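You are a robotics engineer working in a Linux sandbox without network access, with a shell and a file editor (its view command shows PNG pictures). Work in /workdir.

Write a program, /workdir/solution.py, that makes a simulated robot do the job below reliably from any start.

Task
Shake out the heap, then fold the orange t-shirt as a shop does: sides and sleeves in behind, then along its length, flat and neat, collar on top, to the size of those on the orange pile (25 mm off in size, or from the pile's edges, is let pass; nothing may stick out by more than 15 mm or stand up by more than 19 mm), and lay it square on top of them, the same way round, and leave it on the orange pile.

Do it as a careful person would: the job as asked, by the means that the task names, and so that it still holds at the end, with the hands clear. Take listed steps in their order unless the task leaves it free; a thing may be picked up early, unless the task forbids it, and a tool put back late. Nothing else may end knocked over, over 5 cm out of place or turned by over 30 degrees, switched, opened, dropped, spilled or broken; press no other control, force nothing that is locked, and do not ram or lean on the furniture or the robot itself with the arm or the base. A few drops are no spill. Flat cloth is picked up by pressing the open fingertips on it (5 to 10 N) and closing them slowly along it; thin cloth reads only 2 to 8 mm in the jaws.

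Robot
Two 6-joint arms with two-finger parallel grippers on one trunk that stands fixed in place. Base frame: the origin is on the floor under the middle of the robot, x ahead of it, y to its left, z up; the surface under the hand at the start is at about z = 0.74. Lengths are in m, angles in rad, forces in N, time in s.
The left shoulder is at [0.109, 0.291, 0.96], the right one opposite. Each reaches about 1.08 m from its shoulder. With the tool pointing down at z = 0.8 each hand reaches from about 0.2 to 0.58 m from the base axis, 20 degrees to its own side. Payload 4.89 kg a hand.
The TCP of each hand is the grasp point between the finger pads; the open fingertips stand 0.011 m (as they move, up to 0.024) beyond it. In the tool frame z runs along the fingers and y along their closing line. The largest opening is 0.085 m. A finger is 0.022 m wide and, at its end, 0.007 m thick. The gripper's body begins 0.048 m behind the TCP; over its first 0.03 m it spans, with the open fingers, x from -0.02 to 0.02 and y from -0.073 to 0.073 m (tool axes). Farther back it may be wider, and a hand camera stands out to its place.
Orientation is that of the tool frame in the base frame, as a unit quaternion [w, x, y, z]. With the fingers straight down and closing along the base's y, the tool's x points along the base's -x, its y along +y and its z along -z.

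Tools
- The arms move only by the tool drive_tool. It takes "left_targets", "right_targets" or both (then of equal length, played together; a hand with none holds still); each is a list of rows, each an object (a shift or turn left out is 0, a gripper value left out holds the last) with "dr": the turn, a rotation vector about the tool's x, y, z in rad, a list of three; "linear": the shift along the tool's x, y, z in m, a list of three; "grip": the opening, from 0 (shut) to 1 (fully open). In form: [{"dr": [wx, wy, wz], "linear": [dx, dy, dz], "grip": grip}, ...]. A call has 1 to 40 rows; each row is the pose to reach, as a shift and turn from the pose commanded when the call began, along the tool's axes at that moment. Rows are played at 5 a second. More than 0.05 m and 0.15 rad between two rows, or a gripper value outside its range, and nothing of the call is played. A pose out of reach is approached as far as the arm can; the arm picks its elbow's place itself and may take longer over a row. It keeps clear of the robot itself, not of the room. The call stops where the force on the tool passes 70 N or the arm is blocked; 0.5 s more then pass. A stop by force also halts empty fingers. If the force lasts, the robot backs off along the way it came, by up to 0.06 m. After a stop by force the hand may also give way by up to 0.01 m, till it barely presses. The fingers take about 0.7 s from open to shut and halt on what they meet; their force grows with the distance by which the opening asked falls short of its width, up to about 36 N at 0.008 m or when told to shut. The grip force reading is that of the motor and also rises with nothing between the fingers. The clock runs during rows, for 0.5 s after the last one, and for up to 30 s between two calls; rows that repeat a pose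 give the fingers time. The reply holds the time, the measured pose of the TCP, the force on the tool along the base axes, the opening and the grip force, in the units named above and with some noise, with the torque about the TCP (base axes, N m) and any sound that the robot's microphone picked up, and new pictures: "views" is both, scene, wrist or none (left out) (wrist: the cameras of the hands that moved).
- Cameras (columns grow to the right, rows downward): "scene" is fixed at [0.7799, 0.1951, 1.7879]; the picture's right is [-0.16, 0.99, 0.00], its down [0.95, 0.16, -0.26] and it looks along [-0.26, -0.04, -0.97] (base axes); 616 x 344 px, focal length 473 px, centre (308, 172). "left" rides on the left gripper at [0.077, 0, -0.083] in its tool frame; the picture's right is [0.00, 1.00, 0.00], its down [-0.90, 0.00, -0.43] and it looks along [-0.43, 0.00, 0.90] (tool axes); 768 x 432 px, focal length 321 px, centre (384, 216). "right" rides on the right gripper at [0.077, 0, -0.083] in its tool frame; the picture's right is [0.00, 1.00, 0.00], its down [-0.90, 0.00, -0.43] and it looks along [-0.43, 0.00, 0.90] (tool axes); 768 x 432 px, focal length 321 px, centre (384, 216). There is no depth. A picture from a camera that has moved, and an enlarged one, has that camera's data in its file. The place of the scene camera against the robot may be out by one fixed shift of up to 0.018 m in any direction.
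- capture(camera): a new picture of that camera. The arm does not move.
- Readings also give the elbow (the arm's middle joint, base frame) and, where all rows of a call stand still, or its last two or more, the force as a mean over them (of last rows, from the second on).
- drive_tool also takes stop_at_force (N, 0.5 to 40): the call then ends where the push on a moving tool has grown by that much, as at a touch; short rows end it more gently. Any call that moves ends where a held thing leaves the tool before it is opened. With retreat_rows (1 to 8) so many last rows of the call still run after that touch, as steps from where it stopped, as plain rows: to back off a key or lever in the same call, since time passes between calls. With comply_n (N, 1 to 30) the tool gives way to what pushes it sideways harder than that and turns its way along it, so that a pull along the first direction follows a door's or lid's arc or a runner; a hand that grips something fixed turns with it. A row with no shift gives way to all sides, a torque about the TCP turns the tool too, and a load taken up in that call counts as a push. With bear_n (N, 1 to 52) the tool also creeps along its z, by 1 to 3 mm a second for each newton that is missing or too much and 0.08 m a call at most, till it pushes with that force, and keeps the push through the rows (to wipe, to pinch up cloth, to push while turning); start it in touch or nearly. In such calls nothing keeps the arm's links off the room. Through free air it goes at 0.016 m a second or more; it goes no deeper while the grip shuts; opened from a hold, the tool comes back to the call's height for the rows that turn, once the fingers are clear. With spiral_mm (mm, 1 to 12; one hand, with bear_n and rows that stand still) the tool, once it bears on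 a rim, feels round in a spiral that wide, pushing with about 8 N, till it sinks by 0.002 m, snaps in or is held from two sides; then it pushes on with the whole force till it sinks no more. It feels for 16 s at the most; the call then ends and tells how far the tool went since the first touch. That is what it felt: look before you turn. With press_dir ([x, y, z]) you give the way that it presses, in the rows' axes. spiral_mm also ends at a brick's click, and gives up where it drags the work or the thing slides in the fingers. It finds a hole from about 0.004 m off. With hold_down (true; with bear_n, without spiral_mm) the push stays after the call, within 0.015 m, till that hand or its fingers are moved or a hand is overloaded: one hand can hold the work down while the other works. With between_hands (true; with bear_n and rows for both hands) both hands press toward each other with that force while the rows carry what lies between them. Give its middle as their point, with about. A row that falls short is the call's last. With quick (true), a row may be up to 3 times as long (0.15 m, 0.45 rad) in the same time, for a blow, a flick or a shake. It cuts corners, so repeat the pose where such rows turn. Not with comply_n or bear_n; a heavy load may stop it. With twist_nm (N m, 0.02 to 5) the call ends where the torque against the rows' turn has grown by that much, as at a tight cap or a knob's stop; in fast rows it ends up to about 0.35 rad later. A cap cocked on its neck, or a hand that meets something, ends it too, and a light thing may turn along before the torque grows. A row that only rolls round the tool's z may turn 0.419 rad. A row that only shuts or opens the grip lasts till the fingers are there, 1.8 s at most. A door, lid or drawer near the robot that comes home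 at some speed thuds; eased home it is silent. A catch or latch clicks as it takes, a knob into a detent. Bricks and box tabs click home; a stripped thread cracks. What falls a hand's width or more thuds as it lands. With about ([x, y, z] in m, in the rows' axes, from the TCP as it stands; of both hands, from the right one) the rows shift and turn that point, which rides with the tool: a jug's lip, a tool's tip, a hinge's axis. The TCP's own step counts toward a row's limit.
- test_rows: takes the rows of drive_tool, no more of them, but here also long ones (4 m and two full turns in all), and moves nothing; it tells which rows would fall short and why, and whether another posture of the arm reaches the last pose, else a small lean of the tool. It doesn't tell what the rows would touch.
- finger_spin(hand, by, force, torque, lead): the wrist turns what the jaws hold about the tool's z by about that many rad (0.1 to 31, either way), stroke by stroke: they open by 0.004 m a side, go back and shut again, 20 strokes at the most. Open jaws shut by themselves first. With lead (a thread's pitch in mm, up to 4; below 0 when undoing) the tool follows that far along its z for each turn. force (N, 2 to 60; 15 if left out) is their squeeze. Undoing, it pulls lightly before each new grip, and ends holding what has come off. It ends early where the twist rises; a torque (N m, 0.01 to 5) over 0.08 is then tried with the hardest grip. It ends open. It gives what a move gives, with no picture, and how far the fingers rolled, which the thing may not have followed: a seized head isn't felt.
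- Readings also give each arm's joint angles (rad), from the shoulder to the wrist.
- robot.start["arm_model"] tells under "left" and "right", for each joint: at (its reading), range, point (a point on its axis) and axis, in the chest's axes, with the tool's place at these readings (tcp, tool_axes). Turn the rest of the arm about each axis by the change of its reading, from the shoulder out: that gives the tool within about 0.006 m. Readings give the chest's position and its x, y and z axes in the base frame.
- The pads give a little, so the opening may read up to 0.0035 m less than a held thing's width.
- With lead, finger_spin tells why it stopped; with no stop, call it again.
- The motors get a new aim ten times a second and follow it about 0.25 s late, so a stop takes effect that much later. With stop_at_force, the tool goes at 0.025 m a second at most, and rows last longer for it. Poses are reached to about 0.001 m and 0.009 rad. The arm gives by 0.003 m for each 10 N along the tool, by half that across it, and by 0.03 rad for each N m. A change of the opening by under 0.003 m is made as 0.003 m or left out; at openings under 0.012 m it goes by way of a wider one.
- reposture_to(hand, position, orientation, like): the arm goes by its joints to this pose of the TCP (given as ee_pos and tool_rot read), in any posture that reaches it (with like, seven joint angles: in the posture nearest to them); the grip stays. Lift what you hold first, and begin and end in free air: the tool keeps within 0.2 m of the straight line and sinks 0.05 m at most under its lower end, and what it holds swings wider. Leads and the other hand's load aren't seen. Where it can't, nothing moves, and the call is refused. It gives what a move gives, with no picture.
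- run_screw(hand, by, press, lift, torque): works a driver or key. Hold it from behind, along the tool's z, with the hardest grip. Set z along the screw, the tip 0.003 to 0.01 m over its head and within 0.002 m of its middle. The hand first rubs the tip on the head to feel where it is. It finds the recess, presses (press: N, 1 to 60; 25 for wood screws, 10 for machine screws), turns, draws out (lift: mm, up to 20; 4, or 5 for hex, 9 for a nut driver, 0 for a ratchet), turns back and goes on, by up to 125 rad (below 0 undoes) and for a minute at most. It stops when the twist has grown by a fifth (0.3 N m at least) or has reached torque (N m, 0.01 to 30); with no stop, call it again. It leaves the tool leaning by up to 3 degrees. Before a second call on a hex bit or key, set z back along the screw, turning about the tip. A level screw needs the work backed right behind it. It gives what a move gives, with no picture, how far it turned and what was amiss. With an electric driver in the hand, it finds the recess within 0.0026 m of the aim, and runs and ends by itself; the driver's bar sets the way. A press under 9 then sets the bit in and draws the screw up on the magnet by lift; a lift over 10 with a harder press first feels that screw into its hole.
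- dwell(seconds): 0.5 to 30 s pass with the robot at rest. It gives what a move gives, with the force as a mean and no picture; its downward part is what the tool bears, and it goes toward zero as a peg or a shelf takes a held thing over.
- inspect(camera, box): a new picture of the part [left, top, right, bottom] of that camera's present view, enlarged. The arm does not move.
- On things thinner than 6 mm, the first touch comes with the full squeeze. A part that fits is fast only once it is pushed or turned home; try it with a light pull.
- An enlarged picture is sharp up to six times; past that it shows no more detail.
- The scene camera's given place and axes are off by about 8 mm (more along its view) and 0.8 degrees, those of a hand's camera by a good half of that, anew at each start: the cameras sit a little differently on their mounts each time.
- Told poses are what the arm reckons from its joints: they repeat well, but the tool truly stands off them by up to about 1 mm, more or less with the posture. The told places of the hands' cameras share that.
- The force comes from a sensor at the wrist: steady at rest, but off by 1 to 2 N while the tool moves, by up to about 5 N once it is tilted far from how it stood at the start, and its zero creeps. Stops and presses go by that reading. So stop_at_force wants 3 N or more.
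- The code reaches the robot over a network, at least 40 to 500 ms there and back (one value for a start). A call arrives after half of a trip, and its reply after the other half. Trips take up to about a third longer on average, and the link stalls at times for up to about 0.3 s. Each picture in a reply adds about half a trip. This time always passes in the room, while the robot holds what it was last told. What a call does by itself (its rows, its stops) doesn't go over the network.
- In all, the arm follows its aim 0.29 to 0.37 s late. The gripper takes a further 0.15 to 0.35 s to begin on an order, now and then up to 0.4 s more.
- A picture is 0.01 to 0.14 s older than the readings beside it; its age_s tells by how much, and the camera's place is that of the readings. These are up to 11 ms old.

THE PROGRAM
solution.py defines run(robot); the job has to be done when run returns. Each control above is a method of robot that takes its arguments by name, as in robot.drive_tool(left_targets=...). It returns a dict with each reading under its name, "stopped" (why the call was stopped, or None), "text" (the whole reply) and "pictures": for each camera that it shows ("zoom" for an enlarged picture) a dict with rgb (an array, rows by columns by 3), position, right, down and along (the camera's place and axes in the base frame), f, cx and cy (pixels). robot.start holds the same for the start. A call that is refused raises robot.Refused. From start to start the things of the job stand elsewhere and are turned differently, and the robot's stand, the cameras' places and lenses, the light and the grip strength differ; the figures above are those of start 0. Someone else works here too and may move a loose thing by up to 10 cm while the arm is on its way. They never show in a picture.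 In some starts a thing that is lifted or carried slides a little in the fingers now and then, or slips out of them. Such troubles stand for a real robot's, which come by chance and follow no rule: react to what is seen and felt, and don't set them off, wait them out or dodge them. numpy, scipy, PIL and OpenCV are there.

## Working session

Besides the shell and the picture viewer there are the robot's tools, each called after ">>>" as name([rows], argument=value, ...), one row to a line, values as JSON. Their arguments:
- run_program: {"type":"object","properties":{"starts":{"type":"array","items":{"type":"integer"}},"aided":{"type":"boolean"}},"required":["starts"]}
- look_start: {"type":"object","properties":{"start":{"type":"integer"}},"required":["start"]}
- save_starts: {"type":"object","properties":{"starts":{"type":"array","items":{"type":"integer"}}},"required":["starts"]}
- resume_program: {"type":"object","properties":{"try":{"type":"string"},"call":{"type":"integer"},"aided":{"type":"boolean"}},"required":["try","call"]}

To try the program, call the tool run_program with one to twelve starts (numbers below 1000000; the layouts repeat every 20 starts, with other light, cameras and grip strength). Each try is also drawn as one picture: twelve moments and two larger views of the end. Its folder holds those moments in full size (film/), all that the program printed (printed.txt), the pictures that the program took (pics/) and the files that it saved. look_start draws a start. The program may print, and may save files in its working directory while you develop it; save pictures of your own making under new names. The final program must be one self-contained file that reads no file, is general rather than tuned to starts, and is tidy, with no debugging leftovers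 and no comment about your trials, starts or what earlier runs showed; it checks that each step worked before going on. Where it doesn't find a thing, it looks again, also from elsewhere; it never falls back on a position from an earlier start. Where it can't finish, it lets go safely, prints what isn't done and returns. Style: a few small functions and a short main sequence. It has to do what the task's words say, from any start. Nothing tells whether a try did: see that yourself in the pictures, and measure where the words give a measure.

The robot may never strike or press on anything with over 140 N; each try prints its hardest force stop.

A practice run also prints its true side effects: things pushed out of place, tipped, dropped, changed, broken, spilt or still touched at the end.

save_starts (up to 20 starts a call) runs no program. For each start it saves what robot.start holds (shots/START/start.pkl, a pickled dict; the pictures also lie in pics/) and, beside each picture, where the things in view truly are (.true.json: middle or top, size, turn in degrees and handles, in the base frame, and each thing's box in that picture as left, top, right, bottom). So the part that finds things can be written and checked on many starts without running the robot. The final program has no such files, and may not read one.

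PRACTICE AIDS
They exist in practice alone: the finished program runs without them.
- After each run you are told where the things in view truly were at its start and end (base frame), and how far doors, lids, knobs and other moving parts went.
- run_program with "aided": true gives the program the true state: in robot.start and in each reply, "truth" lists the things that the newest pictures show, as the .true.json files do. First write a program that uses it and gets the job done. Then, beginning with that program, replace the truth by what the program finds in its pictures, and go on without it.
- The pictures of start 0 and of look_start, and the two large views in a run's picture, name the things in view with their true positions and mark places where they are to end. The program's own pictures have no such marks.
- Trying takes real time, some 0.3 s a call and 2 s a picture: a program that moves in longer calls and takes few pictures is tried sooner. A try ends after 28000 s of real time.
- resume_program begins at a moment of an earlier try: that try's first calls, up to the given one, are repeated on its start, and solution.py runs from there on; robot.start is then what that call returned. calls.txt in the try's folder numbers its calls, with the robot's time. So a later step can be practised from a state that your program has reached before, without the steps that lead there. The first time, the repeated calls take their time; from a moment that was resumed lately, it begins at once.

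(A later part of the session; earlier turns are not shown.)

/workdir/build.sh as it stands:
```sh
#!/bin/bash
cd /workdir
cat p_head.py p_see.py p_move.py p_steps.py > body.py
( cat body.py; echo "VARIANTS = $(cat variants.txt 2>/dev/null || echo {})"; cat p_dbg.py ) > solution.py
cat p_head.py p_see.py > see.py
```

```bash
cd /workdir; cat p_steps.py; cat p_dbg.py
```

```text
# ---------------------------------------------------------------- the work place

class Bench:
    """What the hands' cameras know of the table and the pile."""

    def __init__(self, arms):
        self.arms = arms
        pictures = self.look_down({LEFT: (0.62, 0.30), RIGHT: (0.62, -0.48)})
        self.table = {hand: table_colour(picture) for hand, picture in pictures.items()}
        seen = colours(pictures[RIGHT], level(TABLE))
        wood = (np.abs(seen - self.table[RIGHT]) < [0.1, 0.15, 0.5]).all(-1)
        x, y = GRID[:, 0, 0], GRID[0, :, 1]
        self.near = x[np.argmax(wood[:, (y > -0.48) & (y < -0.3)].mean(1) > 0.5)]
        self.right = y[np.argmax(wood[(x > 0.45) & (x < 0.95)].mean(0) > 0.5)]
        self.find_pile(pictures[LEFT])
        self.cloth = self.chart(pictures)
        DBG.note("bench", self.near, self.right, self.table)  #D

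    def look_down(self, places):
        self.arms.move({hand: (np.r_[xy, 1.25], inward(hand)) for hand, xy in places.items()},
                       pace=FREE, grips=dict.fromkeys(places, 1), rest=2, views="both")
        DBG.note("looked")  #D
        return {hand: self.arms.reply["pictures"][hand] for hand in places}

    def find_pile(self, picture):
        """The pile's frame has its origin in the middle, and v runs from the collar to the fold."""
        cloth = orangeness(colours(picture, level(PILE_TOP - 0.005)), self.table[LEFT])
        box = np.array([[1, -1], [1, 1], [-1, 1], [-1, -1], [1, -1]]) * [WIDTH / 2, LENGTH / 2]
        self.pile, share = find_shape(cloth, outline(box), np.radians(np.arange(140, 221, 4)))
        DBG.note("pile", self.pile.origin, np.degrees(self.pile.angle) - 270, share)  #D
        if share < 0.5:
            raise Trouble("the orange pile is not seen")

    def pile_edge(self, x):
        """y of the pile's right edge, taken on to this x."""
        corner = self.pile([-WIDTH / 2 - 0.015, 0])
        return corner[1] + (x - corner[0]) * np.tan(self.pile.angle)

    def on_pile(self, xy, margin):
        return (np.abs(self.pile.local(xy)) < [WIDTH / 2 + margin, LENGTH / 2 + margin]).all(-1)

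    def chart(self, pictures):
        """The shirt on the free table as seen from above, each place from the nearest camera."""
        cloth, nearest = np.zeros(GRID.shape[:2]), np.full(GRID.shape[:2], np.inf)
        for hand, picture in pictures.items():
            seen = orangeness(colours(picture, level(TABLE + 0.005)), self.table[hand])
            away = np.where(seen != 0, np.linalg.norm(GRID - picture["position"][:2], axis=-1), np.inf)
            cloth, nearest = np.where(away < nearest, seen, cloth), np.minimum(away, nearest)
        off = (GRID[..., 0] < self.near + 0.006) | (GRID[..., 1] < self.right + 0.004) | self.on_pile(GRID, 0.025)
        cloth[off] = 0
        DBG.save(cloth)  #D
        return cloth

    def survey(self, places=None):
        self.cloth = self.chart(self.look_down(places or {LEFT: (0.62, 0.09), RIGHT: (0.62, -0.46)}))
        return self.cloth

    def reachable(self, frame, u, v, step):
        """The point (u, v) of the shirt, moved along it by steps until it lies on the free table."""
        for i in range(14):
            xy = frame([u, v + i * step])
            if xy[0] > self.near + 0.03 and xy[1] > self.right + 0.016 and not self.on_pile(xy, 0.045):
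                return xy
        raise Trouble("the shirt lies off the free table")


# ---------------------------------------------------------------- shaking out

MIDDLE = np.array([0.56, -0.12])    # where the shirt is hung up


def grab_heap(arms, bench):
    """Take the top of the heap, or else the middle of the shirt, with the right hand."""
    shirt = largest(ndimage.binary_fill_holes(bench.cloth > 0))
    depth = ndimage.distance_transform_edt(shirt)
    spot = GRID[depth > 0.6 * depth.max()].mean(0)
    if not shirt[tuple(np.int32((spot - CORNER) / CELL))]:
        spot = GRID[np.unravel_index(depth.argmax(), depth.shape)]
    camera = arms.at(RIGHT)[:2] - [0, 0.077]
    top = spot + 0.07 * (camera - spot)             # the heap is high, so it shows too far off
    DBG.note("heap", spot, top)  #D
    arms.move({RIGHT: pose(RIGHT, top, TABLE + 0.2, aim(0.8))}, pace=FREE, grips={RIGHT: 0.7})
    arms.move({RIGHT: pose(RIGHT, top, TABLE + 0.07, aim(0.8))}, rest=1)
    arms.move(*[arms.shifted([RIGHT], [0, 0, 0.001 * i]) for i in range(8)], grips={RIGHT: 0})
    DBG.note("grabbed")  #D
    if not arms.holds(RIGHT):
        pinch(arms, {RIGHT: (spot, aim(0.8))}, side=0)


def hang_up(arms, bench, hand, height):
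    """Let the shirt hang from one hand alone, and return its lowest point as the other hand sees it."""
    other, side = OTHER[hand], SIDE[hand]
    raised = lambda z, tilt: pose(hand, MIDDLE, z, aim(outward_angle(hand, MIDDLE), tilt))
    top = raised(height, 1.57 if height > 1.5 else 1.05)
    eye = np.r_[0.5, MIDDLE[1] - side * 0.36, 1.02], aim(side * 1.41, 1.08)
    if arms.holds(other):
        aside = np.r_[MIDDLE - [0, side * 0.33], 1.15], aim(side * 1.0, 0.7)
        arms.carry({hand: (np.r_[MIDDLE + [0, side * 0.07], 1.25], raised(1.25, 0.8)[1]), other: aside},
                   hands=[hand], pace=BRISK)
        stations = [{other: aside}] * 2
    else:
        stations = [{**arms.shifted([hand], [0, 0, 0.15]), other: (eye[0] + [0, -side * 0.05, 0.15], inward(other))}]
    arms.carry(*stations, {hand: top, other: eye}, hands=[hand], pace=BRISK, grips={other: 1}, rest=3)
    picture = arms.picture(other)
    sideways = np.r_[heading(angle_of(MIDDLE - picture["position"][:2]) + np.pi / 2), 0]
    drop, offset = np.mgrid[0:min(0.75, height - TABLE - 0.05):0.003, -0.22:0.22:0.003]
    points = top[0] + offset[..., None] * sideways - drop[..., None] * [0, 0, 1]
    seen = colours(picture, points)
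    shirt = points[largest((orangeness(seen, bench.table[other]) > 0) & (seen[..., 2] > 2.9))]
    lowest = shirt[shirt[:, 2] < shirt[:, 2].min() + 0.006].mean(0)
    DBG.note("hang", hand, "length", height - lowest[2])  #D
    return lowest


def catch_lowest(arms, bench, hand, lowest, catcher):
    """Trail the hanging shirt's lowest point on the table and pinch it there."""
    other, side = OTHER[hand], SIDE[hand]
    touch = arms.at(hand) - [0, 0, lowest[2] - TABLE]
    tool = aim(outward_angle(hand, MIDDLE), 1.4 if touch[2] > 1.36 else 1.05)
    arms.carry(*[{hand: (touch + [0, side * y, z], tool),
                  other: (np.r_[MIDDLE + [0, side * y2], z2], inward(other, 0, tilt))}
                 for y, z, y2, z2, tilt in ((0, 0.02, -0.2, 0.98, 0.4), (0.12, -0.05, -0.1, 0.96, 0.2),
                                            (0.32, -0.17, 0.02, 0.93, 0))], hands=[hand], views="both")
    near = np.abs(GRID - [lowest[0], MIDDLE[1] + side * 0.03]).max(-1) < 0.17
    end = GRID[largest(near & (bench.chart({other: arms.reply["pictures"][other]}) > 0))]
    tip = end[side * end[:, 1] < (side * end[:, 1]).min() + 0.004].mean(0)
    spot = end[np.linalg.norm(end - tip, axis=1) < 0.045].mean(0)
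    DBG.note("tip", tip, spot)  #D
    if catcher == hand:
        arms.move({hand: (np.r_[MIDDLE + [0, side * 0.26], TABLE + 0.12], aim(outward_angle(hand, MIDDLE), 0.3)),
                   other: (np.r_[MIDDLE - [0, side * 0.4], 1.15], inward(other))}, pace=BRISK)
        let_go(arms, [hand])
    pinch(arms, {catcher: (spot, inward(catcher))}, side=0)


def take_corners(arms, bench, hand, fresh):
    """Pass the shirt from hand to hand by its lowest point until two far corners are held; their distance."""
    for _ in range(6):
        lowest = hang_up(arms, bench, hand, 1.45 if fresh else 1.66)
        length = arms.at(hand)[2] - lowest[2]
        # Held in its middle, the shirt mostly hangs lowest with a sleeve, which is for the right hand.
        catcher = RIGHT if fresh and length < 0.47 else OTHER[hand]
        catch_lowest(arms, bench, hand, lowest, catcher)
        if length > 0.68 and not fresh:
            return length - 0.045
        hand, fresh = catcher, False
    raise Trouble("no two corners were found")


def spread(arms, span, hang, start, end, height, turn=0.0, shake=False):
    """Hang the shirt between the hands, touch down with it at start and draw it out to end (the hands' middle)."""
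    start, end, top = np.array(start), np.array(end), TABLE + hang + 0.04
    level_ = lambda middle, z: abreast(middle, z, span, turn)
    lifted = max(arms.at(LEFT)[2], arms.at(RIGHT)[2], TABLE + 0.2)
    middle = np.array([np.clip((arms.at(LEFT)[0] + arms.at(RIGHT)[0]) / 2, 0.5, 0.75), start[1]])
    arms.carry({hand: pose(hand, arms.at(hand), lifted, inward(hand, turn)) for hand in HANDS}, level_(middle, top),
               pace=BRISK, views="both")
    DBG.note("hanging")  #D
    if shake:
        arms.play([level_(middle + [x, 0], top) for x in (0.09, 0.09, -0.04, -0.04, 0.09, 0.09, 0, 0)], quick=True)
    arms.carry(level_(start, top), level_(start, top - 0.03), pace=BRISK)
    way, run = unit(end - start), np.linalg.norm(end - start)
    slope = min(1, (run - 0.05) / (hang - 0.06))
    arms.carry(*[level_(start + way * (0.03 + slope * drop), max(height, TABLE + hang - 0.02 - drop))
                 for drop in np.linspace(0, hang - 0.08, 4)], level_(end, height), views="both")
    DBG.note("laid")  #D


def shake_out(arms, bench):
    """End with the shirt spread face up and the left hand on a hem corner; returns the shirt's frame."""
    hand = next((hand for hand in HANDS if arms.holds(hand)), None)
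    fresh, away = hand is None, False
    if fresh:
        grab_heap(arms, bench)
    shoulder = outline(np.vstack([mirrored(HALF[1:3]), HALF[:8], [[0.241, 0.42]]]))
    for _ in range(4):
        span = take_corners(arms, bench, hand or RIGHT, fresh)
        y = min(bench.pile_edge(0.6), 0.15) + 0.03 - span / 2
        start, end = (0.42, 0.93) if away else (0.89, 0.38)
        spread(arms, span, 0.48, [start, y], [end, y], TABLE + 0.1, shake=True)
        let_go(arms, [RIGHT])
        cloth = bench.survey({RIGHT: (0.66, -0.38)})
        shirt, share = find_shape(cloth, shoulder, np.radians(np.arange(0, 360, 4)), mirrors=(1, -1))
        face_up = find_print(cloth) is not None
        DBG.note("diag", share, np.degrees(shirt.angle), shirt.mirror, face_up, shirt(HEM_CORNER))  #D
        hand, fresh, away = LEFT, False, False
        if share > 0.55:
            if face_up and np.linalg.norm(shirt(HEM_CORNER) - arms.at(LEFT)[:2]) < 0.2:
                return shirt
            # Begin again from the free sleeve. Which sleeve it is tells which way the front will face.
            pinch(arms, {RIGHT: (bench.reachable(shirt, 0.335, 0.203, 0.005), aim(0))}, side=0)
            hand, away = RIGHT, (shirt.mirror > 0) == face_up
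        DBG.limit(arms, 150)  #D
    raise Trouble("the shirt would not spread out")


def lay_flat(arms, bench, shirt):
    """Take the shoulder above the held hem corner and lay the shirt out with its collar to the right."""
    pinch(arms, {RIGHT: (shirt([0.18, 0.08]), inward(RIGHT, shirt.angle - np.pi / 2))}, side=0)
    span = np.clip(arms.span(), 0.52, 0.575)
    y = np.clip(bench.pile_edge(0.6) - 0.62, bench.right + 0.04, bench.right + 0.09) + span / 2
    start, end = (0.40, 0.925) if shirt.mirror > 0 else (0.99, 0.465)
    spread(arms, span, 0.56, [start, y], [end, y], TABLE + 0.05, turn=-0.12 * shirt.mirror)
    let_go(arms, HANDS)


# ---------------------------------------------------------------- folding

SHOULDER_V, HEM_V = 0.068, 0.625    # where the side folds are pinched
TOP_WIDTH, HEM_WIDTH = 0.284, 0.272


def find_front(bench):
    shirt = find_print(bench.survey())
    if shirt is None or abs(shirt.angle - np.pi / 2) > 0.5:
        raise Trouble("the shirt does not lie face up with its collar to the right")
    DBG.note("front", shirt.origin, np.degrees(shirt.angle))  #D
    return shirt


def side_edge(bench, shirt, u, v, reach=0.04):
    """u of the shirt's edge that is looked for near (u, v)."""
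    line = np.array([[abs(u), v - 0.05], [abs(u), v + 0.05]])
    return u + np.sign(u) * edge_shift(bench.cloth, shirt, line if u > 0 else mirrored(line), reach)


def pinch_fold_line(arms, bench, shirt, u_top, u_hem, side):
    spots = {RIGHT: bench.reachable(shirt, u_top, SHOULDER_V, 0.005), LEFT: bench.reachable(shirt, u_hem, HEM_V, -0.01)}
    turn = angle_of(spots[LEFT] - spots[RIGHT]) - np.pi / 2
    DBG.note("fold line", u_top, u_hem, shirt.local(spots[RIGHT]), shirt.local(spots[LEFT]), spots)  #D
    pinch(arms, {hand: (xy, inward(hand, turn)) for hand, xy in spots.items()}, side=side)
    return shirt.local(spots[RIGHT])[1]


def fold_near_side(arms, bench, open_side):
    """Lift the shirt by the near fold line and lay it down again over the side that hangs from it."""
    shirt = find_front(bench)
    seam = side_edge(bench, shirt, open_side * 0.235, 0.5, 0.05)
    v = pinch_fold_line(arms, bench, shirt, -TOP_WIDTH / 2, seam - open_side * 0.235 - HEM_WIDTH / 2, side=1)
    span, x = arms.span() + 0.003, bench.near + 0.12
    y = np.clip(bench.pile_edge(0.73) - 0.61, bench.right + 0.028, bench.right + 0.09) + v - SHOULDER_V + span / 2
    over_pile = bench.on_pile(np.array([x, y + span / 2]), 0.04)
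    spread(arms, span, 0.525, [x + 0.5, y], [x, y], (PILE_TOP if over_pile else TABLE) + 0.032)
    let_go(arms, HANDS, [-1, 0])


def fold_far_side(arms, bench):
    """Turn the far fold line up like a page until its side hangs free, and lay it back over that side."""
    shirt = find_front(bench)
    upper, lower = (side_edge(bench, shirt, -0.135, v) for v in (0.2, 0.48))
    near_top, near_hem = upper + (upper - lower) * 0.4, lower + (lower - upper) * 0.4
    DBG.note("near edge", upper, lower)  #D
    pinch_fold_line(arms, bench, shirt, near_top + TOP_WIDTH - 0.004, near_hem + HEM_WIDTH - 0.004, side=-1)
    held = {hand: (arms.at(hand)[:2], arms.tool(hand)) for hand in HANDS}
    across = shirt.axes[0]
    page = [(0, 0.07), (-0.04, 0.155), (-0.115, 0.225), (-0.2, 0.265), (-0.2, 0.265), (-0.2, 0.265), (-0.195, 0.235),
            (-0.015, 0.05), (0.004, 0.032)]
    arms.carry(*[{hand: pose(hand, xy + u * across, TABLE + z, tool) for hand, (xy, tool) in held.items()}
                 for u, z in page[:5]], views="both")
    DBG.note("page up")  #D
    arms.carry(*[{hand: pose(hand, xy + u * across, TABLE + z, tool) for hand, (xy, tool) in held.items()}
                 for u, z in page[6:]], views="both")
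    DBG.note("page down")  #D
    let_go(arms, HANDS, across)


def fold_onto_pile(arms, bench):
    """Lift the strip by its cross fold, so that its lower half hangs behind, and lay it on the pile."""
    bench.find_pile(bench.look_down({LEFT: bench.pile.origin + [0, 0.02], RIGHT: (0.62, -0.46)})[LEFT])
    shirt = find_front(bench)
    edges = np.array([[side_edge(bench, shirt, u, v) for u in (-0.137, 0.137)] for v in (0.2, 0.372, 0.48)])
    DBG.note("strip", edges.tolist())  #D
    middle = shirt([edges[1].mean(), LENGTH + 0.004])
    turn = angle_of(shirt([edges[2].mean(), 0.48]) - shirt([edges[0].mean(), 0.2])) - np.pi
    span, tilts = DBG.span, (0.1, 0.28)
    hands = abreast(middle, TABLE, span, turn, tilts)
    pinch(arms, {hand: (hands[hand][0][:2], inward(hand, turn, tilt)) for hand, tilt in zip(HANDS, tilts)}, side=0)
    middle, up = (arms.at(LEFT) + arms.at(RIGHT))[:2] / 2, PILE_TOP + LENGTH + 0.04
    arms.carry(*[abreast(middle - DBG.peel * back * shirt.axes[1], z, span, turn, tilts)
                 for back, z in ((0.05, TABLE + 0.1), (0.13, TABLE + 0.28), (0.1, up))], views="both")
    DBG.note("packet hangs")  #D
    pile, squared = bench.pile, bench.pile.angle - np.pi
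    along = lambda v, z: abreast(pile([0, v - LENGTH / 2]), PILE_TOP + z, span, squared, tilts)
    arms.carry(abreast((middle + pile([0, -0.2])) / 2, up, span, (turn + squared) / 2, tilts),
               along(-0.015, up - PILE_TOP), rest=3, views="both")
    DBG.note("over pile")  #D
    arms.carry(along(-0.015, LENGTH + 0.005), along(0.03, LENGTH - 0.03), along(0.17, LENGTH - 0.165),
               along(LENGTH - 0.06, 0.065), along(LENGTH - 0.022, 0.036), pace=SLOW, views="both")
    DBG.note("packet laid")  #D
    let_go(arms, HANDS, pile.axes[1])


def check_pile(arms, bench):
    picture = bench.look_down({LEFT: bench.pile.origin + [0, 0.02], RIGHT: (0.62, -0.3)})[LEFT]
    cloth = orangeness(colours(picture, level(PILE_TOP + 0.015)), bench.table[LEFT])
    shirt = find_print(cloth)
    DBG.note("final", shirt and (bench.pile.local(shirt([0, LENGTH / 2])), np.degrees(shirt.angle - bench.pile.angle)))  #D
    DBG.side_views(arms, bench)  #D


def run(robot):
    arms = Arms(robot)
    DBG.begin(robot)  #D
    bench = Bench(arms)
    for attempt in range(3):
        try:
            if attempt and not any(map(arms.holds, HANDS)):
                bench.survey()
            shirt = shake_out(arms, bench)
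            lay_flat(arms, bench, shirt)
            fold_near_side(arms, bench, -shirt.mirror)
            fold_far_side(arms, bench)
            fold_onto_pile(arms, bench)
            check_pile(arms, bench)
            return
        except (Trouble, robot.Refused) as trouble:
            DBG.note("TROUBLE", repr(trouble))  #D
            if arms.reply["t"] > 110: break  #D
    print("The shirt is not folded.")


# ---- development only
import time, traceback
class DBG:
    style, span, peel, n, t0, shirt = 1, 0.17, 1.0, 0, time.time(), None
    TABLE = VARIANTS
    def begin(robot):
        key = "%.4f" % robot.start["left_ee_pos"][0] + "%.3f" % robot.start["pictures"]["scene"]["position"][0]
        for k, v in DBG.TABLE.get(key, {}).items(): setattr(DBG, k, v)
        DBG.note("variant", key, DBG.TABLE.get(key))
    def note(*a):
        with open("log.txt", "a") as f, np.printoptions(precision=3, suppress=True): print("#", *[round(float(x), 3) if isinstance(x, float) else x for x in a], file=f)
    def truth(reply):
        for t in reply.get("truth") or []:
            if t["name"] == "orange t-shirt":
                with open("log.txt", "a") as f: print("      own", t["own_corners"], "neck", t["neck"], "top", t["top_z"], "corners", t["corners"], file=f)
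    def call(arms):
        r = arms.reply
        with open("log.txt", "a") as f:
            print("[%.0f t=%.1f]" % (time.time() - DBG.t0, r["t"]), *["%s %s F%s g%.1f/%.0f" % (h[0], np.round(r[h + "_ee_pos"], 3).tolist(), r[h + "_ft_force"], 1000 * r[h + "_finger_gap"], r[h + "_finger_force"]) for h in HANDS], r["stopped"] or "", "PIC" if r.get("pictures") else "", r["text"][:300] if "short" in r["text"] or "reach" in r["text"] else "", file=f)
        DBG.truth(r)
    def save(cloth):
        DBG.n += 1; cv2.imwrite("chart%02d.png" % DBG.n, np.uint8(128 + 100 * cloth)[::-1, ::-1]); DBG.note("chart", DBG.n)
    def limit(arms, t):
        if arms.reply["t"] > t: raise Trouble("dev time limit")
    def side_views(arms, bench):
        c = bench.pile.origin
        arms.move({RIGHT: (np.r_[c - [0, 0.36], 0.93], aim(np.pi / 2, 0.75)), LEFT: (np.r_[c + [-0.1, 0.0], 1.12], aim(0, -0.1))}, pace=FREE, rest=2, views="both")
_run = run
def run(robot):
    try: _run(robot)
    except Exception:
        DBG.note(traceback.format_exc()); print(traceback.format_exc()[-200:])
```

```bash
cd /workdir; cat mock2.py
```

```text
import pickle, numpy as np, json, copy, inspect, cv2, os, sys
from kin import *
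from clear import clearance
import solution as P
from solution import Frame, HALF, mirrored, heading, angle_of
RES=.002; ORG=np.array([0.,-1.])
def px(p): return np.int32(np.round((np.asarray(p)-ORG)/RES))[...,::-1]
ORANGE=(185,105,55)
class Mock:
    class Refused(Exception): pass
    def __init__(s,n,lengths,classes):
        s.start=pickle.load(open(f'shots/{n}/start.pkl','rb')); T=json.load(open(f'shots/{n}/pics/000_scene.true.json'))['things']
        s.pile=Frame(T[0]['top'][:2],np.radians(T[0]['yaw']+270)); s.lengths=list(lengths); s.classes=list(classes)
        s.st={k:v for k,v in copy.deepcopy(s.start).items() if k!='pictures'}; s.q={h:np.array(s.start[h+'_joint angles'])[J] for h in K}; s.n=0; s.rel={}; s.minc=(9,)
    def shirt(s,im,F,poly,logo=True):
        cv2.fillPoly(im,[px(F(poly))],ORANGE)
        if logo:
            cv2.circle(im,tuple(map(int,px(F([0,.182])))),17,(240,235,220),4); cv2.line(im,tuple(map(int,px(F([-.085,.26])))),tuple(map(int,px(F([.085,.26])))),(240,235,220),7)
    def pics(s):
        st=[f.function for f in inspect.stack()]; pos={h:np.array(s.st[h+'_ee_pos']) for h in K}
        im=np.zeros((700,1000,3),np.uint8); im[:]=(110,70,40); im[175:575,234:845]=(205,168,105)
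        top=np.zeros_like(im); box=np.array([[1,-1],[1,1],[-1,1],[-1,-1]])*[.143,.186]; cv2.fillPoly(top,[px(s.pile(box))],ORANGE)
        full=np.vstack([HALF,mirrored(HALF)]); hang=None
        if 'hang_up' in st: 
            if 'picture' in st: hang=(max(pos.values(),key=lambda p:p[2]),s.lengths.pop(0))
        elif 'catch_lowest' in st:
            h=max(pos,key=lambda h:pos[h][2]+.1*(s.st[h+'_finger_gap']<.02)); sg=P.SIDE[h]
            cv2.fillPoly(im,[px([[.55,-.12+sg*.02],[.62,-.12+sg*.2],[.48,-.12+sg*.2]])],ORANGE)
        elif 'shake_out' in st and 'survey' in st:
            right,up=s.classes.pop(0); L,R=pos['left'][:2],s.rel['right'][:2]; away=L[0]>.7
            hem,tip=(L,R) if right else (R,L); m=(1 if right else -1)*(-1 if away else 1)
            a=np.array([-.35,.2]); b=np.array([.23,.65]); F0=Frame([0,0],0,m); ang=angle_of(hem-tip)-angle_of(F0(b-a)); F0=Frame([0,0],ang,m)
            F=Frame((hem+tip)/2-F0((a+b)/2),ang,m); s.shirt(im,F,np.vstack([HALF[:9],mirrored(HALF[:6])]),up)
        elif 'fold_near_side' in st:
            L,R=s.rel['left'][:2],s.rel['right'][:2]; m=1 if L[0]>.7 else -1; ang=angle_of(L-R)+m*.12; F=Frame(R-Frame([0,0],ang)([m*.18,.08]),ang)
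            poly=full.copy(); poly[:,0]=m*np.minimum(m*poly[:,0],.18+.09*poly[:,1]); s.shirt(im,F,poly)
        elif 'fold_far_side' in st or 'fold_onto_pile' in st:
            m=-1 if 'fold_far_side' in st else 1; L,R=s.rel['left'][:2],s.rel['right'][:2]; ang=angle_of(L-R); F=Frame(R-Frame([0,0],ang)([m*.12,.068]),ang)
            poly=full.copy(); poly[:,0]=np.clip(poly[:,0],-.138,.138 if m>0 else 1); s.shirt(im,F,poly)
        elif 'check_pile' in st:
            c=(s.rel['left']+s.rel['right'])[:2]/2; F=Frame(c-s.pile.axes[1]*.35,s.pile.angle); poly=np.clip(full,[-.14,0],[.14,.372]); s.shirt(top,F,poly)
        else: cv2.circle(im,tuple(map(int,px([.61,-.11]))),50,ORANGE,-1)
        out={}
        for h in K:
            p,R,_,_=K[h].fk(s.q[h]); c=dict(position=p+R@[.077,0,-.083],right=R[:,1],down=R@unit([-.9,0,-.43]),along=R@unit([-.43,0,.9]),f=321.,cx=384.,cy=216.)
            v,u=np.mgrid[:432,:768]+.5; d=c['along']+((u-384)/321)[...,None]*c['right']+((v-216)/321)[...,None]*c['down']
            rgb=np.full((432,768,3),130,np.uint8)
            for z,tex in ((.74,im),(.785,top)):
                t=(z-c['position'][2])/np.minimum(d[...,2],-1e-6); xy=np.float32((c['position'][:2]+t[...,None]*d[...,:2]-ORG)/RES).clip(-9,3000)
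                w=cv2.remap(tex,xy[...,1],xy[...,0],cv2.INTER_NEAREST); k=w.any(-1); rgb[k]=w[k]
            if hang:
                import geo; q=hang[0]+np.array([[0,0,-hang[1]],[.05,0,-hang[1]+.1],[.05,0,-.2],[-.05,0,-.2],[-.05,0,-hang[1]+.1]])
                if ((q-c['position'])@c['along']>.05).all(): cv2.fillPoly(rgb,[np.int32(geo.project(c,q))],ORANGE)
            out[h]=dict(c,rgb=rgb)
        return out
    def capture(s,camera): return {'pictures':s.pics()}
    def drive_tool(s,views='none',quick=False,**kw):
        s.n+=1; fn='>'.join(f.function for f in inspect.stack()[1:-2][::-1] if f.function not in('run','play','move','carry','<module>','go'))
        rows={h:kw[h+'_targets'] for h in K if h+'_targets' in kw}; n=len(next(iter(rows.values()))); assert n<=40
        base={h:K[h].fk(s.q[h])[:2] for h in rows}; last={h:(np.zeros(3),Rot.identity()) for h in rows}; worst=dict.fromkeys(rows,0); dq=dict.fromkeys(rows,0); cl=(9,)
        for i in range(n):
            for h in rows:
                r=rows[h][i]; l=np.array(r['linear']); d=Rot.from_rotvec(r['dr']); m=3 if quick else 1; p0,R0=base[h]
                assert np.linalg.norm(l-last[h][0])<=.05*m and (last[h][1].inv()*d).magnitude()<=.15*m,(fn,h,l-last[h][0],(last[h][1].inv()*d).magnitude())
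                last[h]=l,d; q,e=K[h].ik(p0+R0@l,R0@d.as_matrix(),s.q[h]); worst[h]=max(worst[h],e); dq[h]=max(dq[h],np.abs(q-s.q[h]).max()); s.q[h]=q
                if 'grip' in r:
                    assert 0<=r['grip']<=1
                    if r['grip']>.1 and s.st[h+'_finger_gap']<.01: s.rel[h]=np.array(s.st[h+'_ee_pos'])
                    s.st[h+'_finger_gap']=max(.003,.085*r['grip'])
            cl=min(cl,clearance(s.q['left'],s.q['right']))
        for h in rows:
            p,R,_,_=K[h].fk(s.q[h]); s.st[h+'_ee_pos']=np.round(p,4).tolist(); x,y,z,w=Rot.from_matrix(R).as_quat(); s.st[h+'_tool_rot']=[w,x,y,z]
            if worst[h]>.002 or dq[h]>.6: print('  call',s.n,fn,h,'short %.3f dq %.2f'%(worst[h],dq[h]),np.round(p,2),np.round(s.q[h],2))
        if cl[0]<.035: print('  call',s.n,fn,'clearance',cl)
        s.st['t']+=n*.2+.8; return dict(copy.deepcopy(s.st),pictures=s.pics() if views!='none' else {})
def go(n,lengths,classes):
    if os.path.exists('log.txt'): os.remove('log.txt')
    m=Mock(n,lengths,classes); P.run(m); print(n,'t',round(m.st['t']),'calls',m.n)
    if os.path.exists('log.txt'): print(''.join(l for l in open('log.txt') if l.startswith(('# TROUB','# final','# pile')+(('# diag','# front','# fold','# near','# strip','# bench') if '-v' in sys.argv else ()))))
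if __name__=='__main__':
    go(27,[.42,.74],[(1,1)]); go(39,[.6,.72],[(0,0),(1,1)]); go(22,[.52,.6,.7],[(1,0),(1,1)]); go(35,[.42,.74],[(1,1)])
```

```bash
cd /workdir; sed -i 's/go(39,\[.6,.72\]/go(39,[.6,.72,.74]/; s/go(22,\[.52,.6,.7\]/go(22,[.52,.6,.7,.74]/' mock2.py
python - <<'E'
import pickle, itertools
starts=[20,21,22,23,24,27,31,33,35,36,37,39]
V={}
combos=[(0,.13,1),(1,.17,1),(2,.21,1),(0,.17,0),(1,.21,0),(2,.13,0),(0,.21,1),(1,.13,1),(2,.17,1),(0,.17,1),(1,.17,0),(2,.17,0)]
for s,c in zip(starts,combos):
    st=pickle.load(open(f'shots/{s}/start.pkl','rb'))
    key="%.4f"%st['left_ee_pos'][0]+"%.3f"%st['pictures']['scene']['position'][0]
    V[key]=dict(style=c[0],span=c[1],peel=c[2]); print(s,key,c)
open('variants.txt','w').write(repr(V))
E
./build.sh; time python mock2.py -v; rm -f chart*.png
```

```text
20 0.55100.796 (0, 0.13, 1)
21 0.48720.730 (1, 0.17, 1)
22 0.53080.876 (2, 0.21, 1)
23 0.64290.260 (0, 0.17, 0)
24 0.49080.880 (1, 0.21, 0)
27 0.59560.561 (2, 0.13, 0)
31 0.47090.855 (0, 0.21, 1)
33 0.65430.774 (1, 0.13, 1)
35 0.61430.406 (2, 0.17, 1)
36 0.52890.580 (0, 0.17, 1)
37 0.59340.458 (1, 0.17, 0)
39 0.60520.845 (2, 0.17, 0)
  call 55 fold_onto_pile>pinch clearance (np.float64(0.032), 'w2', 'w3')
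  call 56 fold_onto_pile>pinch clearance (np.float64(0.033), 'w2', 'w2')
27 t 152 calls 63
# pile [0.584 0.344] -83.897 0.983
# bench 0.35 -0.532 {'left': array([0.195, 0.456, 5.147], dtype=float32), 'right': array([0.195, 0.456, 5.147], dtype=float32)}
# diag 1.0 142.213 1 True [0.371 0.225]
# front [ 0.712 -0.522] 89.956
# fold line -0.142 -0.143 [-0.142  0.068] [-0.143  0.625] {'right': array([ 0.57 , -0.454]), 'left': array([0.57 , 0.103])}
# front [ 0.59  -0.512] 89.978
# near edge -0.138 -0.138
# fold line 0.142 0.13 [0.142 0.068] [0.13  0.625] {'right': array([ 0.732, -0.444]), 'left': array([0.72 , 0.113])}
# pile [0.584 0.346] -84.182 1.0
# front [ 0.597 -0.516] 91.0
# strip [[-0.13800000000000004, 0.13800000000000004], [-0.13800000000000004, 0.13800000000000004], [-0.13800000000000004, 0.13800000000000004]]
# final (array([ 0.002, -0.   ]), np.float64(-359.8804006424124))

  call 35 shake_out>spread right short 0.000 dq 0.74 [ 0.56 -0.61  1.26] [-0.62  0.1   1.16  1.26  1.57 -2.19]
39 t 193 calls 80
# pile [0.592 0.206] -71.873 0.977
# bench 0.35 -0.532 {'left': array([0.195, 0.456, 5.147], dtype=float32), 'right': array([0.195, 0.456, 5.147], dtype=float32)}
# diag 1.0 217.827 -1 False [ 0.371 -0.649]
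# diag 1.0 37.873 -1 True [0.939 0.117]
# front [ 0.678 -0.572] 89.977
# fold line -0.142 -0.131 [-0.142  0.068] [-0.131  0.565] {'right': array([ 0.536, -0.504]), 'left': array([ 0.547, -0.007])}
# front [ 0.59  -0.574] 90.043
# near edge -0.138 -0.138
# fold line 0.142 0.13 [0.142 0.068] [0.13  0.615] {'right': array([ 0.732, -0.506]), 'left': array([0.72 , 0.041])}
# pile [0.592 0.208] -72.383 0.765
# front [ 0.597 -0.58 ] 90.989
# strip [[-0.13800000000000004, 0.13800000000000004], [-0.14000000000000004, 0.13600000000000004], [-0.14000000000000004, 0.13500000000000004]]
# final (array([ 0.002, -0.001]), np.float64(-358.86187666863))

  call 25 shake_out>spread right short 0.000 dq 0.75 [ 0.56 -0.48  1.26] [-0.38  0.02  1.25  1.27  1.57 -1.95]
  call 42 shake_out>spread right short 0.000 dq 0.74 [ 0.56 -0.52  1.26] [-0.46  0.04  1.23  1.27  1.57 -2.03]
22 t 210 calls 87
# pile [0.589 0.295] -82.275 1.0
# bench 0.35 -0.532 {'left': array([0.195, 0.456, 5.147], dtype=float32), 'right': array([0.195, 0.456, 5.147], dtype=float32)}
# diag 1.0 142.266 1 False [0.37  0.232]
# diag 1.0 142.125 1 True [0.371 0.211]
# front [ 0.712 -0.564] 89.986
# fold line -0.142 -0.143 [-0.142  0.068] [-0.142  0.625] {'right': array([ 0.57 , -0.496]), 'left': array([0.57 , 0.061])}
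# front [ 0.59  -0.526] 90.039
# near edge -0.138 -0.138
# fold line 0.142 0.13 [0.142 0.068] [0.13  0.625] {'right': array([ 0.732, -0.458]), 'left': array([0.72 , 0.099])}
# pile [0.589 0.297] -82.276 0.805
# front [ 0.597 -0.53 ] 90.984
# strip [[-0.13800000000000004, 0.13800000000000004], [-0.14000000000000004, 0.13600000000000004], [-0.14000000000000004, 0.13600000000000004]]
# final (array([0.002, 0.   ]), np.float64(-359.6556385388392))

35 t 152 calls 63
# pile [0.577 0.219] -94.895 1.0
# bench 0.35 -0.532 {'left': array([0.195, 0.456, 5.147], dtype=float32), 'right': array([0.195, 0.456, 5.147], dtype=float32)}
# diag 1.0 142.162 1 True [0.371 0.133]
# front [ 0.712 -0.572] 89.989
# fold line -0.142 -0.142 [-0.142  0.068] [-0.142  0.595] {'right': array([ 0.57 , -0.504]), 'left': array([0.57 , 0.023])}
# front [ 0.59  -0.574] 90.043
# near edge -0.138 -0.138
# fold line 0.142 0.13 [0.142 0.068] [0.13  0.585] {'right': array([ 0.732, -0.506]), 'left': array([0.72 , 0.011])}
# pile [0.577 0.22 ] -94.764 0.795
# front [ 0.599 -0.58 ] 91.53
# strip [[-0.13800000000000004, 0.13800000000000004], [-0.13800000000000004, 0.13800000000000004], [-0.13800000000000004, 0.13800000000000004]]
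# final (array([ 0.   , -0.001]), np.float64(0.013268131285811873))

real	0m23.532s
user	0m22.736s
sys	0m1.351s
```

>>> run_program(starts=[20,21,22,23,24,27,31,33,35,36,37,39], aided=true)

```text
start 20: the program ran to its end; ended at 171 s after 65 calls; force stops 0; side effects: ts shirt is still touched; picture: runs/008_start20/film.png
truly, at the start (base frame, m): orange pile top [0.593, 0.326, 0.79], turned -97.0 degrees; orange t-shirt middle [0.6, -0.112, 0.794], its own corners (two of the hem, then the upper outer ends) [[0.518, -0.073, 0.742], [0.543, -0.09, 0.742], [0.512, -0.16, 0.766], [0.523, -0.153, 0.741]], the middle of its top edge [0.63, -0.121, 0.827], 10% lying open; folded orange t-shirt middle [0.586, 0.323, 0.775], turned -96.0 degrees; folded orange t-shirt middle [0.602, 0.32, 0.755], turned -98.0 degrees; shirt board middle [0.593, 0.326, 0.743], turned -97.0 degrees; polishing cloth middle [0.715, 0.607, 0.759], its own corners [[0.86, 0.567, 0.741], [0.738, 0.556, 0.741], [0.621, 0.708, 0.758], [0.714, 0.569, 0.782]], 23% lying open
truly, at the end (base frame, m): orange pile top [0.593, 0.326, 0.79], turned -97.0 degrees; orange t-shirt middle [0.519, -0.119, 0.752], its own corners (two of the hem, then the upper outer ends) [[0.547, 0.027, 0.748], [0.422, 0.2, 0.783], [0.844, -0.002, 0.763], [0.349, -0.45, 0.753]], the middle of its top edge [0.702, -0.335, 0.742], 67% lying open; folded orange t-shirt middle [0.586, 0.323, 0.775], turned -96.0 degrees; folded orange t-shirt middle [0.602, 0.32, 0.755], turned -98.0 degrees; shirt board middle [0.593, 0.326, 0.743], turned -97.0 degrees
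The shirt is not folded.

start 21: the program ran to its end; ended at 164 s after 65 calls; force stops 0; side effects: ts shirt is still touched; picture: runs/008_start21/film.png
truly, at the start (base frame, m): orange pile top [0.585, 0.332, 0.79], turned -87.0 degrees; orange t-shirt middle [0.616, -0.108, 0.794], its own corners (two of the hem, then the upper outer ends) [[0.698, -0.147, 0.742], [0.673, -0.13, 0.742], [0.704, -0.06, 0.766], [0.693, -0.067, 0.741]], the middle of its top edge [0.586, -0.099, 0.827], 10% lying open; folded orange t-shirt middle [0.579, 0.327, 0.775], turned -86.0 degrees; folded orange t-shirt middle [0.594, 0.336, 0.755], turned -89.0 degrees; shirt board middle [0.585, 0.332, 0.743], turned -87.0 degrees
truly, at the end (base frame, m): orange pile top [0.585, 0.332, 0.79], turned -87.0 degrees; orange t-shirt middle [0.761, -0.192, 0.748], its own corners (two of the hem, then the upper outer ends) [[0.931, 0.188, 0.817], [0.622, -0.09, 0.749], [0.935, -0.559, 0.722], [0.453, -0.068, 0.76]], the middle of its top edge [0.601, -0.4, 0.742], 63% lying open; folded orange t-shirt middle [0.579, 0.327, 0.775], turned -86.0 degrees; shirt board middle [0.585, 0.332, 0.743], turned -87.0 degrees; folded orange t-shirt middle [0.594, 0.336, 0.755], turned -89.0 degrees
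The shirt is not folded.

start 22: the program ran to its end; ended at 3 s after 1 calls; force stops 0; side effects: none; picture: runs/008_start22/film.png
truly, at the start (base frame, m): orange pile top [0.589, 0.296, 0.79], turned -82.0 degrees; orange t-shirt middle [0.616, -0.108, 0.794], its own corners (two of the hem, then the upper outer ends) [[0.698, -0.147, 0.742], [0.673, -0.13, 0.742], [0.704, -0.06, 0.766], [0.693, -0.067, 0.741]], the middle of its top edge [0.586, -0.099, 0.827], 10% lying open; folded orange t-shirt middle [0.583, 0.291, 0.775], turned -80.0 degrees; folded orange t-shirt middle [0.597, 0.306, 0.755], turned -83.0 degrees; shirt board middle [0.589, 0.296, 0.743], turned -82.0 degrees; polishing cloth middle [0.715, 0.607, 0.759], its own corners [[0.86, 0.567, 0.741], [0.738, 0.556, 0.741], [0.621, 0.708, 0.758], [0.714, 0.569, 0.782]], 23% lying open
truly, at the end (base frame, m): orange pile top [0.589, 0.296, 0.79], turned -82.0 degrees; orange t-shirt middle [0.616, -0.108, 0.794], its own corners (two of the hem, then the upper outer ends) [[0.698, -0.147, 0.742], [0.673, -0.13, 0.742], [0.704, -0.06, 0.766], [0.693, -0.067, 0.741]], the middle of its top edge [0.586, -0.099, 0.827], 10% lying open
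d_pile(pictures[LEFT])
    ~~~~~~~~~~~~~~^^^^^^^^^^^^^^^^
  File "solution.py", line 350, in find_pile
    raise Trouble("the orange pile is not seen")
<run_path>.Trouble: the orange pile is not seen

start 23: the program ran to its end; ended at 166 s after 69 calls; force stops 0; side effects: ts shirt is still touched; picture: runs/008_start23/film.png
truly, at the start (base frame, m): orange pile top [0.578, 0.222, 0.79], turned -83.0 degrees; orange t-shirt middle [0.6, -0.112, 0.794], its own corners (two of the hem, then the upper outer ends) [[0.518, -0.073, 0.742], [0.543, -0.09, 0.742], [0.512, -0.16, 0.766], [0.523, -0.153, 0.741]], the middle of its top edge [0.63, -0.121, 0.827], 10% lying open; folded orange t-shirt middle [0.572, 0.217, 0.775], turned -81.0 degrees; folded orange t-shirt middle [0.586, 0.232, 0.755], turned -84.0 degrees; shirt board middle [0.578, 0.222, 0.743], turned -83.0 degrees
truly, at the end (base frame, m): orange t-shirt middle [0.797, -0.274, 0.745], its own corners (two of the hem, then the upper outer ends) [[0.645, -0.206, 0.753], [0.931, 0.102, 0.813], [0.503, -0.124, 0.755], [0.941, -0.547, 0.612]], the middle of its top edge [0.631, -0.472, 0.744], 57% lying open; folded orange t-shirt middle [0.572, 0.217, 0.775], turned -81.0 degrees; folded orange t-shirt middle [0.586, 0.232, 0.755], turned -84.0 degrees; shirt board middle [0.578, 0.222, 0.743], turned -83.0 degrees
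The shirt is not folded.

start 24: the program ran to its end; ended at 219 s after 85 calls; force stops 0; side effects: none; picture: runs/008_start24/film.png
truly, at the start (base frame, m): orange pile top [0.579, 0.306, 0.79], turned -80.0 degrees; orange t-shirt middle [0.6, -0.087, 0.784], its own corners (two of the hem, then the upper outer ends) [[0.506, -0.095, 0.743], [0.61, -0.069, 0.742], [0.519, -0.213, 0.752], [0.531, -0.028, 0.741]], the middle of its top edge [0.709, -0.119, 0.744], 12% lying open; folded orange t-shirt middle [0.573, 0.301, 0.775], turned -79.0 degrees; folded orange t-shirt middle [0.587, 0.315, 0.755], turned -82.0 degrees; shirt board middle [0.579, 0.306, 0.743], turned -80.0 degrees
truly, at the end (base frame, m): orange pile top [0.579, 0.306, 0.79], turned -80.0 degrees; orange t-shirt middle [0.588, 0.303, 0.789], its own corners (two of the hem, then the upper outer ends) [[0.695, 0.475, 0.777], [0.68, 0.174, 0.765], [0.726, 0.179, 0.756], [0.72, 0.388, 0.786]], the middle of its top edge [0.757, 0.387, 0.771], 37% lying open; folded orange t-shirt middle [0.573, 0.301, 0.775], turned -79.0 degrees; folded orange t-shirt middle [0.586, 0.315, 0.755], turned -82.0 degrees; shirt board middle [0.579, 0.306, 0.743], turned -80.0 degrees

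start 27: the program ran to its end; ended at 173 s after 66 calls; force stops 0; side effects: none; picture: runs/008_start27/film.png
truly, at the start (base frame, m): orange pile top [0.584, 0.347, 0.79], turned -84.0 degrees; orange t-shirt middle [0.616, -0.133, 0.784], its own corners (two of the hem, then the upper outer ends) [[0.71, -0.125, 0.743], [0.606, -0.151, 0.742], [0.697, -0.007, 0.752], [0.685, -0.192, 0.741]], the middle of its top edge [0.507, -0.101, 0.744], 12% lying open; folded orange t-shirt middle [0.578, 0.342, 0.775], turned -83.0 degrees; folded orange t-shirt middle [0.592, 0.355, 0.755], turned -85.0 degrees; shirt board middle [0.584, 0.347, 0.743], turned -84.0 degrees; polishing cloth middle [0.715, 0.607, 0.759], its own corners [[0.86, 0.567, 0.741], [0.738, 0.556, 0.741], [0.621, 0.708, 0.758], [0.714, 0.569, 0.782]], 23% lying open
truly, at the end (base frame, m): orange pile top [0.583, 0.347, 0.79], turned -84.0 degrees; orange t-shirt middle [0.58, 0.342, 0.802], its own corners (two of the hem, then the upper outer ends) [[0.67, 0.449, 0.788], [0.702, 0.264, 0.795], [0.665, 0.344, 0.817], [0.699, 0.437, 0.786]], the middle of its top edge [0.769, 0.343, 0.785], 29% lying open; folded orange t-shirt middle [0.577, 0.342, 0.775], turned -83.0 degrees; folded orange t-shirt middle [0.592, 0.355, 0.755], turned -85.0 degrees; shirt board middle [0.583, 0.347, 0.743], turned -84.0 degrees

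start 31: the program ran to its end; ended at 176 s after 65 calls; force stops 0; side effects: ts shirt is still touched; picture: runs/008_start31/film.png
truly, at the start (base frame, m): orange pile top [0.558, 0.331, 0.79], turned -89.0 degrees; orange t-shirt middle [0.616, -0.132, 0.784], its own corners (two of the hem, then the upper outer ends) [[0.71, -0.124, 0.743], [0.606, -0.151, 0.742], [0.697, -0.007, 0.752], [0.685, -0.192, 0.741]], the middle of its top edge [0.507, -0.101, 0.744], 12% lying open; folded orange t-shirt middle [0.551, 0.327, 0.775], turned -87.0 degrees; folded orange t-shirt middle [0.567, 0.334, 0.755], turned -90.0 degrees; shirt board middle [0.558, 0.331, 0.743], turned -89.0 degrees
truly, at the end (base frame, m): orange pile top [0.558, 0.331, 0.79], turned -89.0 degrees; orange t-shirt middle [0.621, -0.2, 0.75], its own corners (two of the hem, then the upper outer ends) [[0.705, 0.133, 0.742], [0.528, 0.153, 0.742], [0.668, -0.371, 0.743], [0.62, -0.4, 0.744]], the middle of its top edge [0.602, -0.499, 0.742], 49% lying open
The shirt is not folded.

start 33: the program ran to its end; ended at 237 s after 81 calls; force stops 0; side effects: none; picture: runs/008_start33/film.png
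truly, at the start (base frame, m): orange pile top [0.594, 0.293, 0.79], turned -97.0 degrees; orange t-shirt middle [0.6, -0.087, 0.784], its own corners (two of the hem, then the upper outer ends) [[0.506, -0.095, 0.743], [0.61, -0.069, 0.742], [0.519, -0.213, 0.752], [0.531, -0.028, 0.741]], the middle of its top edge [0.709, -0.119, 0.744], 12% lying open; folded orange t-shirt middle [0.588, 0.289, 0.775], turned -96.0 degrees; folded orange t-shirt middle [0.604, 0.287, 0.755], turned -99.0 degrees; shirt board middle [0.594, 0.293, 0.743], turned -97.0 degrees; polishing cloth middle [0.715, 0.607, 0.759], its own corners [[0.86, 0.567, 0.741], [0.738, 0.556, 0.741], [0.621, 0.708, 0.758], [0.714, 0.569, 0.782]], 23% lying open
truly, at the end (base frame, m): orange pile top [0.594, 0.293, 0.79], turned -97.0 degrees; orange t-shirt middle [0.587, 0.295, 0.799], its own corners (two of the hem, then the upper outer ends) [[0.702, 0.323, 0.787], [0.679, 0.22, 0.794], [0.683, 0.291, 0.804], [0.684, 0.296, 0.811]], the middle of its top edge [0.779, 0.271, 0.784], 30% lying open; folded orange t-shirt middle [0.587, 0.289, 0.775], turned -96.0 degrees; folded orange t-shirt middle [0.603, 0.287, 0.755], turned -99.0 degrees; shirt board middle [0.594, 0.293, 0.743], turned -97.0 degrees

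start 35: the program ran to its end; ended at 153 s after 62 calls; force stops 0; side effects: none; picture: runs/008_start35/film.png
truly, at the start (base frame, m): orange pile top [0.577, 0.22, 0.79], turned -95.0 degrees; orange t-shirt middle [0.616, -0.133, 0.784], its own corners (two of the hem, then the upper outer ends) [[0.71, -0.125, 0.743], [0.606, -0.151, 0.742], [0.697, -0.007, 0.752], [0.685, -0.192, 0.741]], the middle of its top edge [0.507, -0.101, 0.744], 12% lying open; folded orange t-shirt middle [0.57, 0.217, 0.775], turned -94.0 degrees; folded orange t-shirt middle [0.587, 0.215, 0.755], turned -96.0 degrees; shirt board middle [0.577, 0.22, 0.743], turned -95.0 degrees
truly, at the end (base frame, m): orange pile top [0.577, 0.22, 0.79], turned -95.0 degrees; orange t-shirt middle [0.61, -0.262, 0.75], its own corners (two of the hem, then the upper outer ends) [[0.611, 0.074, 0.754], [0.516, 0.079, 0.751], [0.66, -0.42, 0.741], [0.594, -0.459, 0.745]], the middle of its top edge [0.59, -0.541, 0.746], 48% lying open
The shirt is not folded.

start 36: the program ran to its end; ended at 124 s after 44 calls; force stops 0; side effects: none; picture: runs/008_start36/film.png
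truly, at the start (base frame, m): orange pile top [0.572, 0.356, 0.79], turned -94.0 degrees; orange t-shirt middle [0.616, -0.133, 0.784], its own corners (two of the hem, then the upper outer ends) [[0.71, -0.125, 0.743], [0.606, -0.151, 0.742], [0.697, -0.007, 0.752], [0.685, -0.192, 0.741]], the middle of its top edge [0.507, -0.101, 0.744], 12% lying open; folded orange t-shirt middle [0.565, 0.352, 0.775], turned -93.0 degrees; folded orange t-shirt middle [0.582, 0.351, 0.755], turned -96.0 degrees; shirt board middle [0.572, 0.356, 0.743], turned -94.0 degrees; polishing cloth middle [0.715, 0.607, 0.759], its own corners [[0.86, 0.567, 0.741], [0.738, 0.556, 0.741], [0.621, 0.708, 0.758], [0.714, 0.569, 0.782]], 23% lying open
truly, at the end (base frame, m): orange pile top [0.572, 0.356, 0.79], turned -94.0 degrees; orange t-shirt middle [0.669, -0.199, 0.745], its own corners (two of the hem, then the upper outer ends) [[0.902, 0.147, 0.746], [0.506, 0.17, 0.742], [0.665, -0.369, 0.741], [0.953, -0.406, 0.75]], the middle of its top edge [0.591, -0.491, 0.742], 78% lying open
The shirt is not folded.

start 37: the program ran to its end; ended at 197 s after 63 calls; force stops 0; side effects: none; picture: runs/008_start37/film.png
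truly, at the start (base frame, m): orange pile top [0.567, 0.266, 0.79], turned -90.0 degrees; orange t-shirt middle [0.616, -0.133, 0.784], its own corners (two of the hem, then the upper outer ends) [[0.71, -0.125, 0.743], [0.606, -0.151, 0.742], [0.697, -0.007, 0.752], [0.685, -0.192, 0.741]], the middle of its top edge [0.507, -0.101, 0.744], 12% lying open; folded orange t-shirt middle [0.561, 0.262, 0.775], turned -89.0 degrees; folded orange t-shirt middle [0.578, 0.267, 0.755], turned -92.0 degrees; shirt board middle [0.567, 0.266, 0.743], turned -90.0 degrees; polishing cloth middle [0.715, 0.607, 0.759], its own corners [[0.86, 0.567, 0.741], [0.738, 0.556, 0.741], [0.621, 0.708, 0.758], [0.714, 0.569, 0.782]], 23% lying open
truly, at the end (base frame, m): orange pile top [0.567, 0.266, 0.79], turned -90.0 degrees; orange t-shirt middle [0.559, 0.27, 0.794], its own corners (two of the hem, then the upper outer ends) [[0.677, 0.279, 0.798], [0.603, 0.121, 0.749], [0.703, 0.222, 0.787], [0.69, 0.316, 0.794]], the middle of its top edge [0.754, 0.327, 0.785], 35% lying open; folded orange t-shirt middle [0.561, 0.262, 0.775], turned -89.0 degrees; folded orange t-shirt middle [0.578, 0.267, 0.755], turned -92.0 degrees; shirt board middle [0.567, 0.266, 0.743], turned -90.0 degrees

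start 39: the program ran to its end; ended at 132 s after 57 calls; force stops 0; side effects: none; picture: runs/008_start39/film.png
truly, at the start (base frame, m): orange pile top [0.592, 0.208, 0.79], turned -72.0 degrees; orange t-shirt middle [0.616, -0.108, 0.794], its own corners (two of the hem, then the upper outer ends) [[0.698, -0.147, 0.742], [0.673, -0.13, 0.742], [0.704, -0.06, 0.766], [0.693, -0.067, 0.741]], the middle of its top edge [0.586, -0.099, 0.827], 10% lying open; folded orange t-shirt middle [0.587, 0.203, 0.775], turned -71.0 degrees; folded orange t-shirt middle [0.597, 0.209, 0.755], turned -74.0 degrees; shirt board middle [0.592, 0.208, 0.743], turned -72.0 degrees
truly, at the end (base frame, m): orange pile top [0.592, 0.208, 0.79], turned -72.0 degrees; orange t-shirt middle [0.596, -0.134, 0.764], its own corners (two of the hem, then the upper outer ends) [[0.463, -0.375, 0.742], [0.43, -0.067, 0.742], [0.639, 0.108, 0.789], [0.817, -0.281, 0.741]], the middle of its top edge [0.634, -0.142, 0.752], 25% lying open; folded orange t-shirt middle [0.587, 0.203, 0.775], turned -71.0 degrees; folded orange t-shirt middle [0.597, 0.209, 0.755], turned -74.0 degrees; shirt board middle [0.592, 0.208, 0.743], turned -72.0 degrees
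The shirt is not folded.
```

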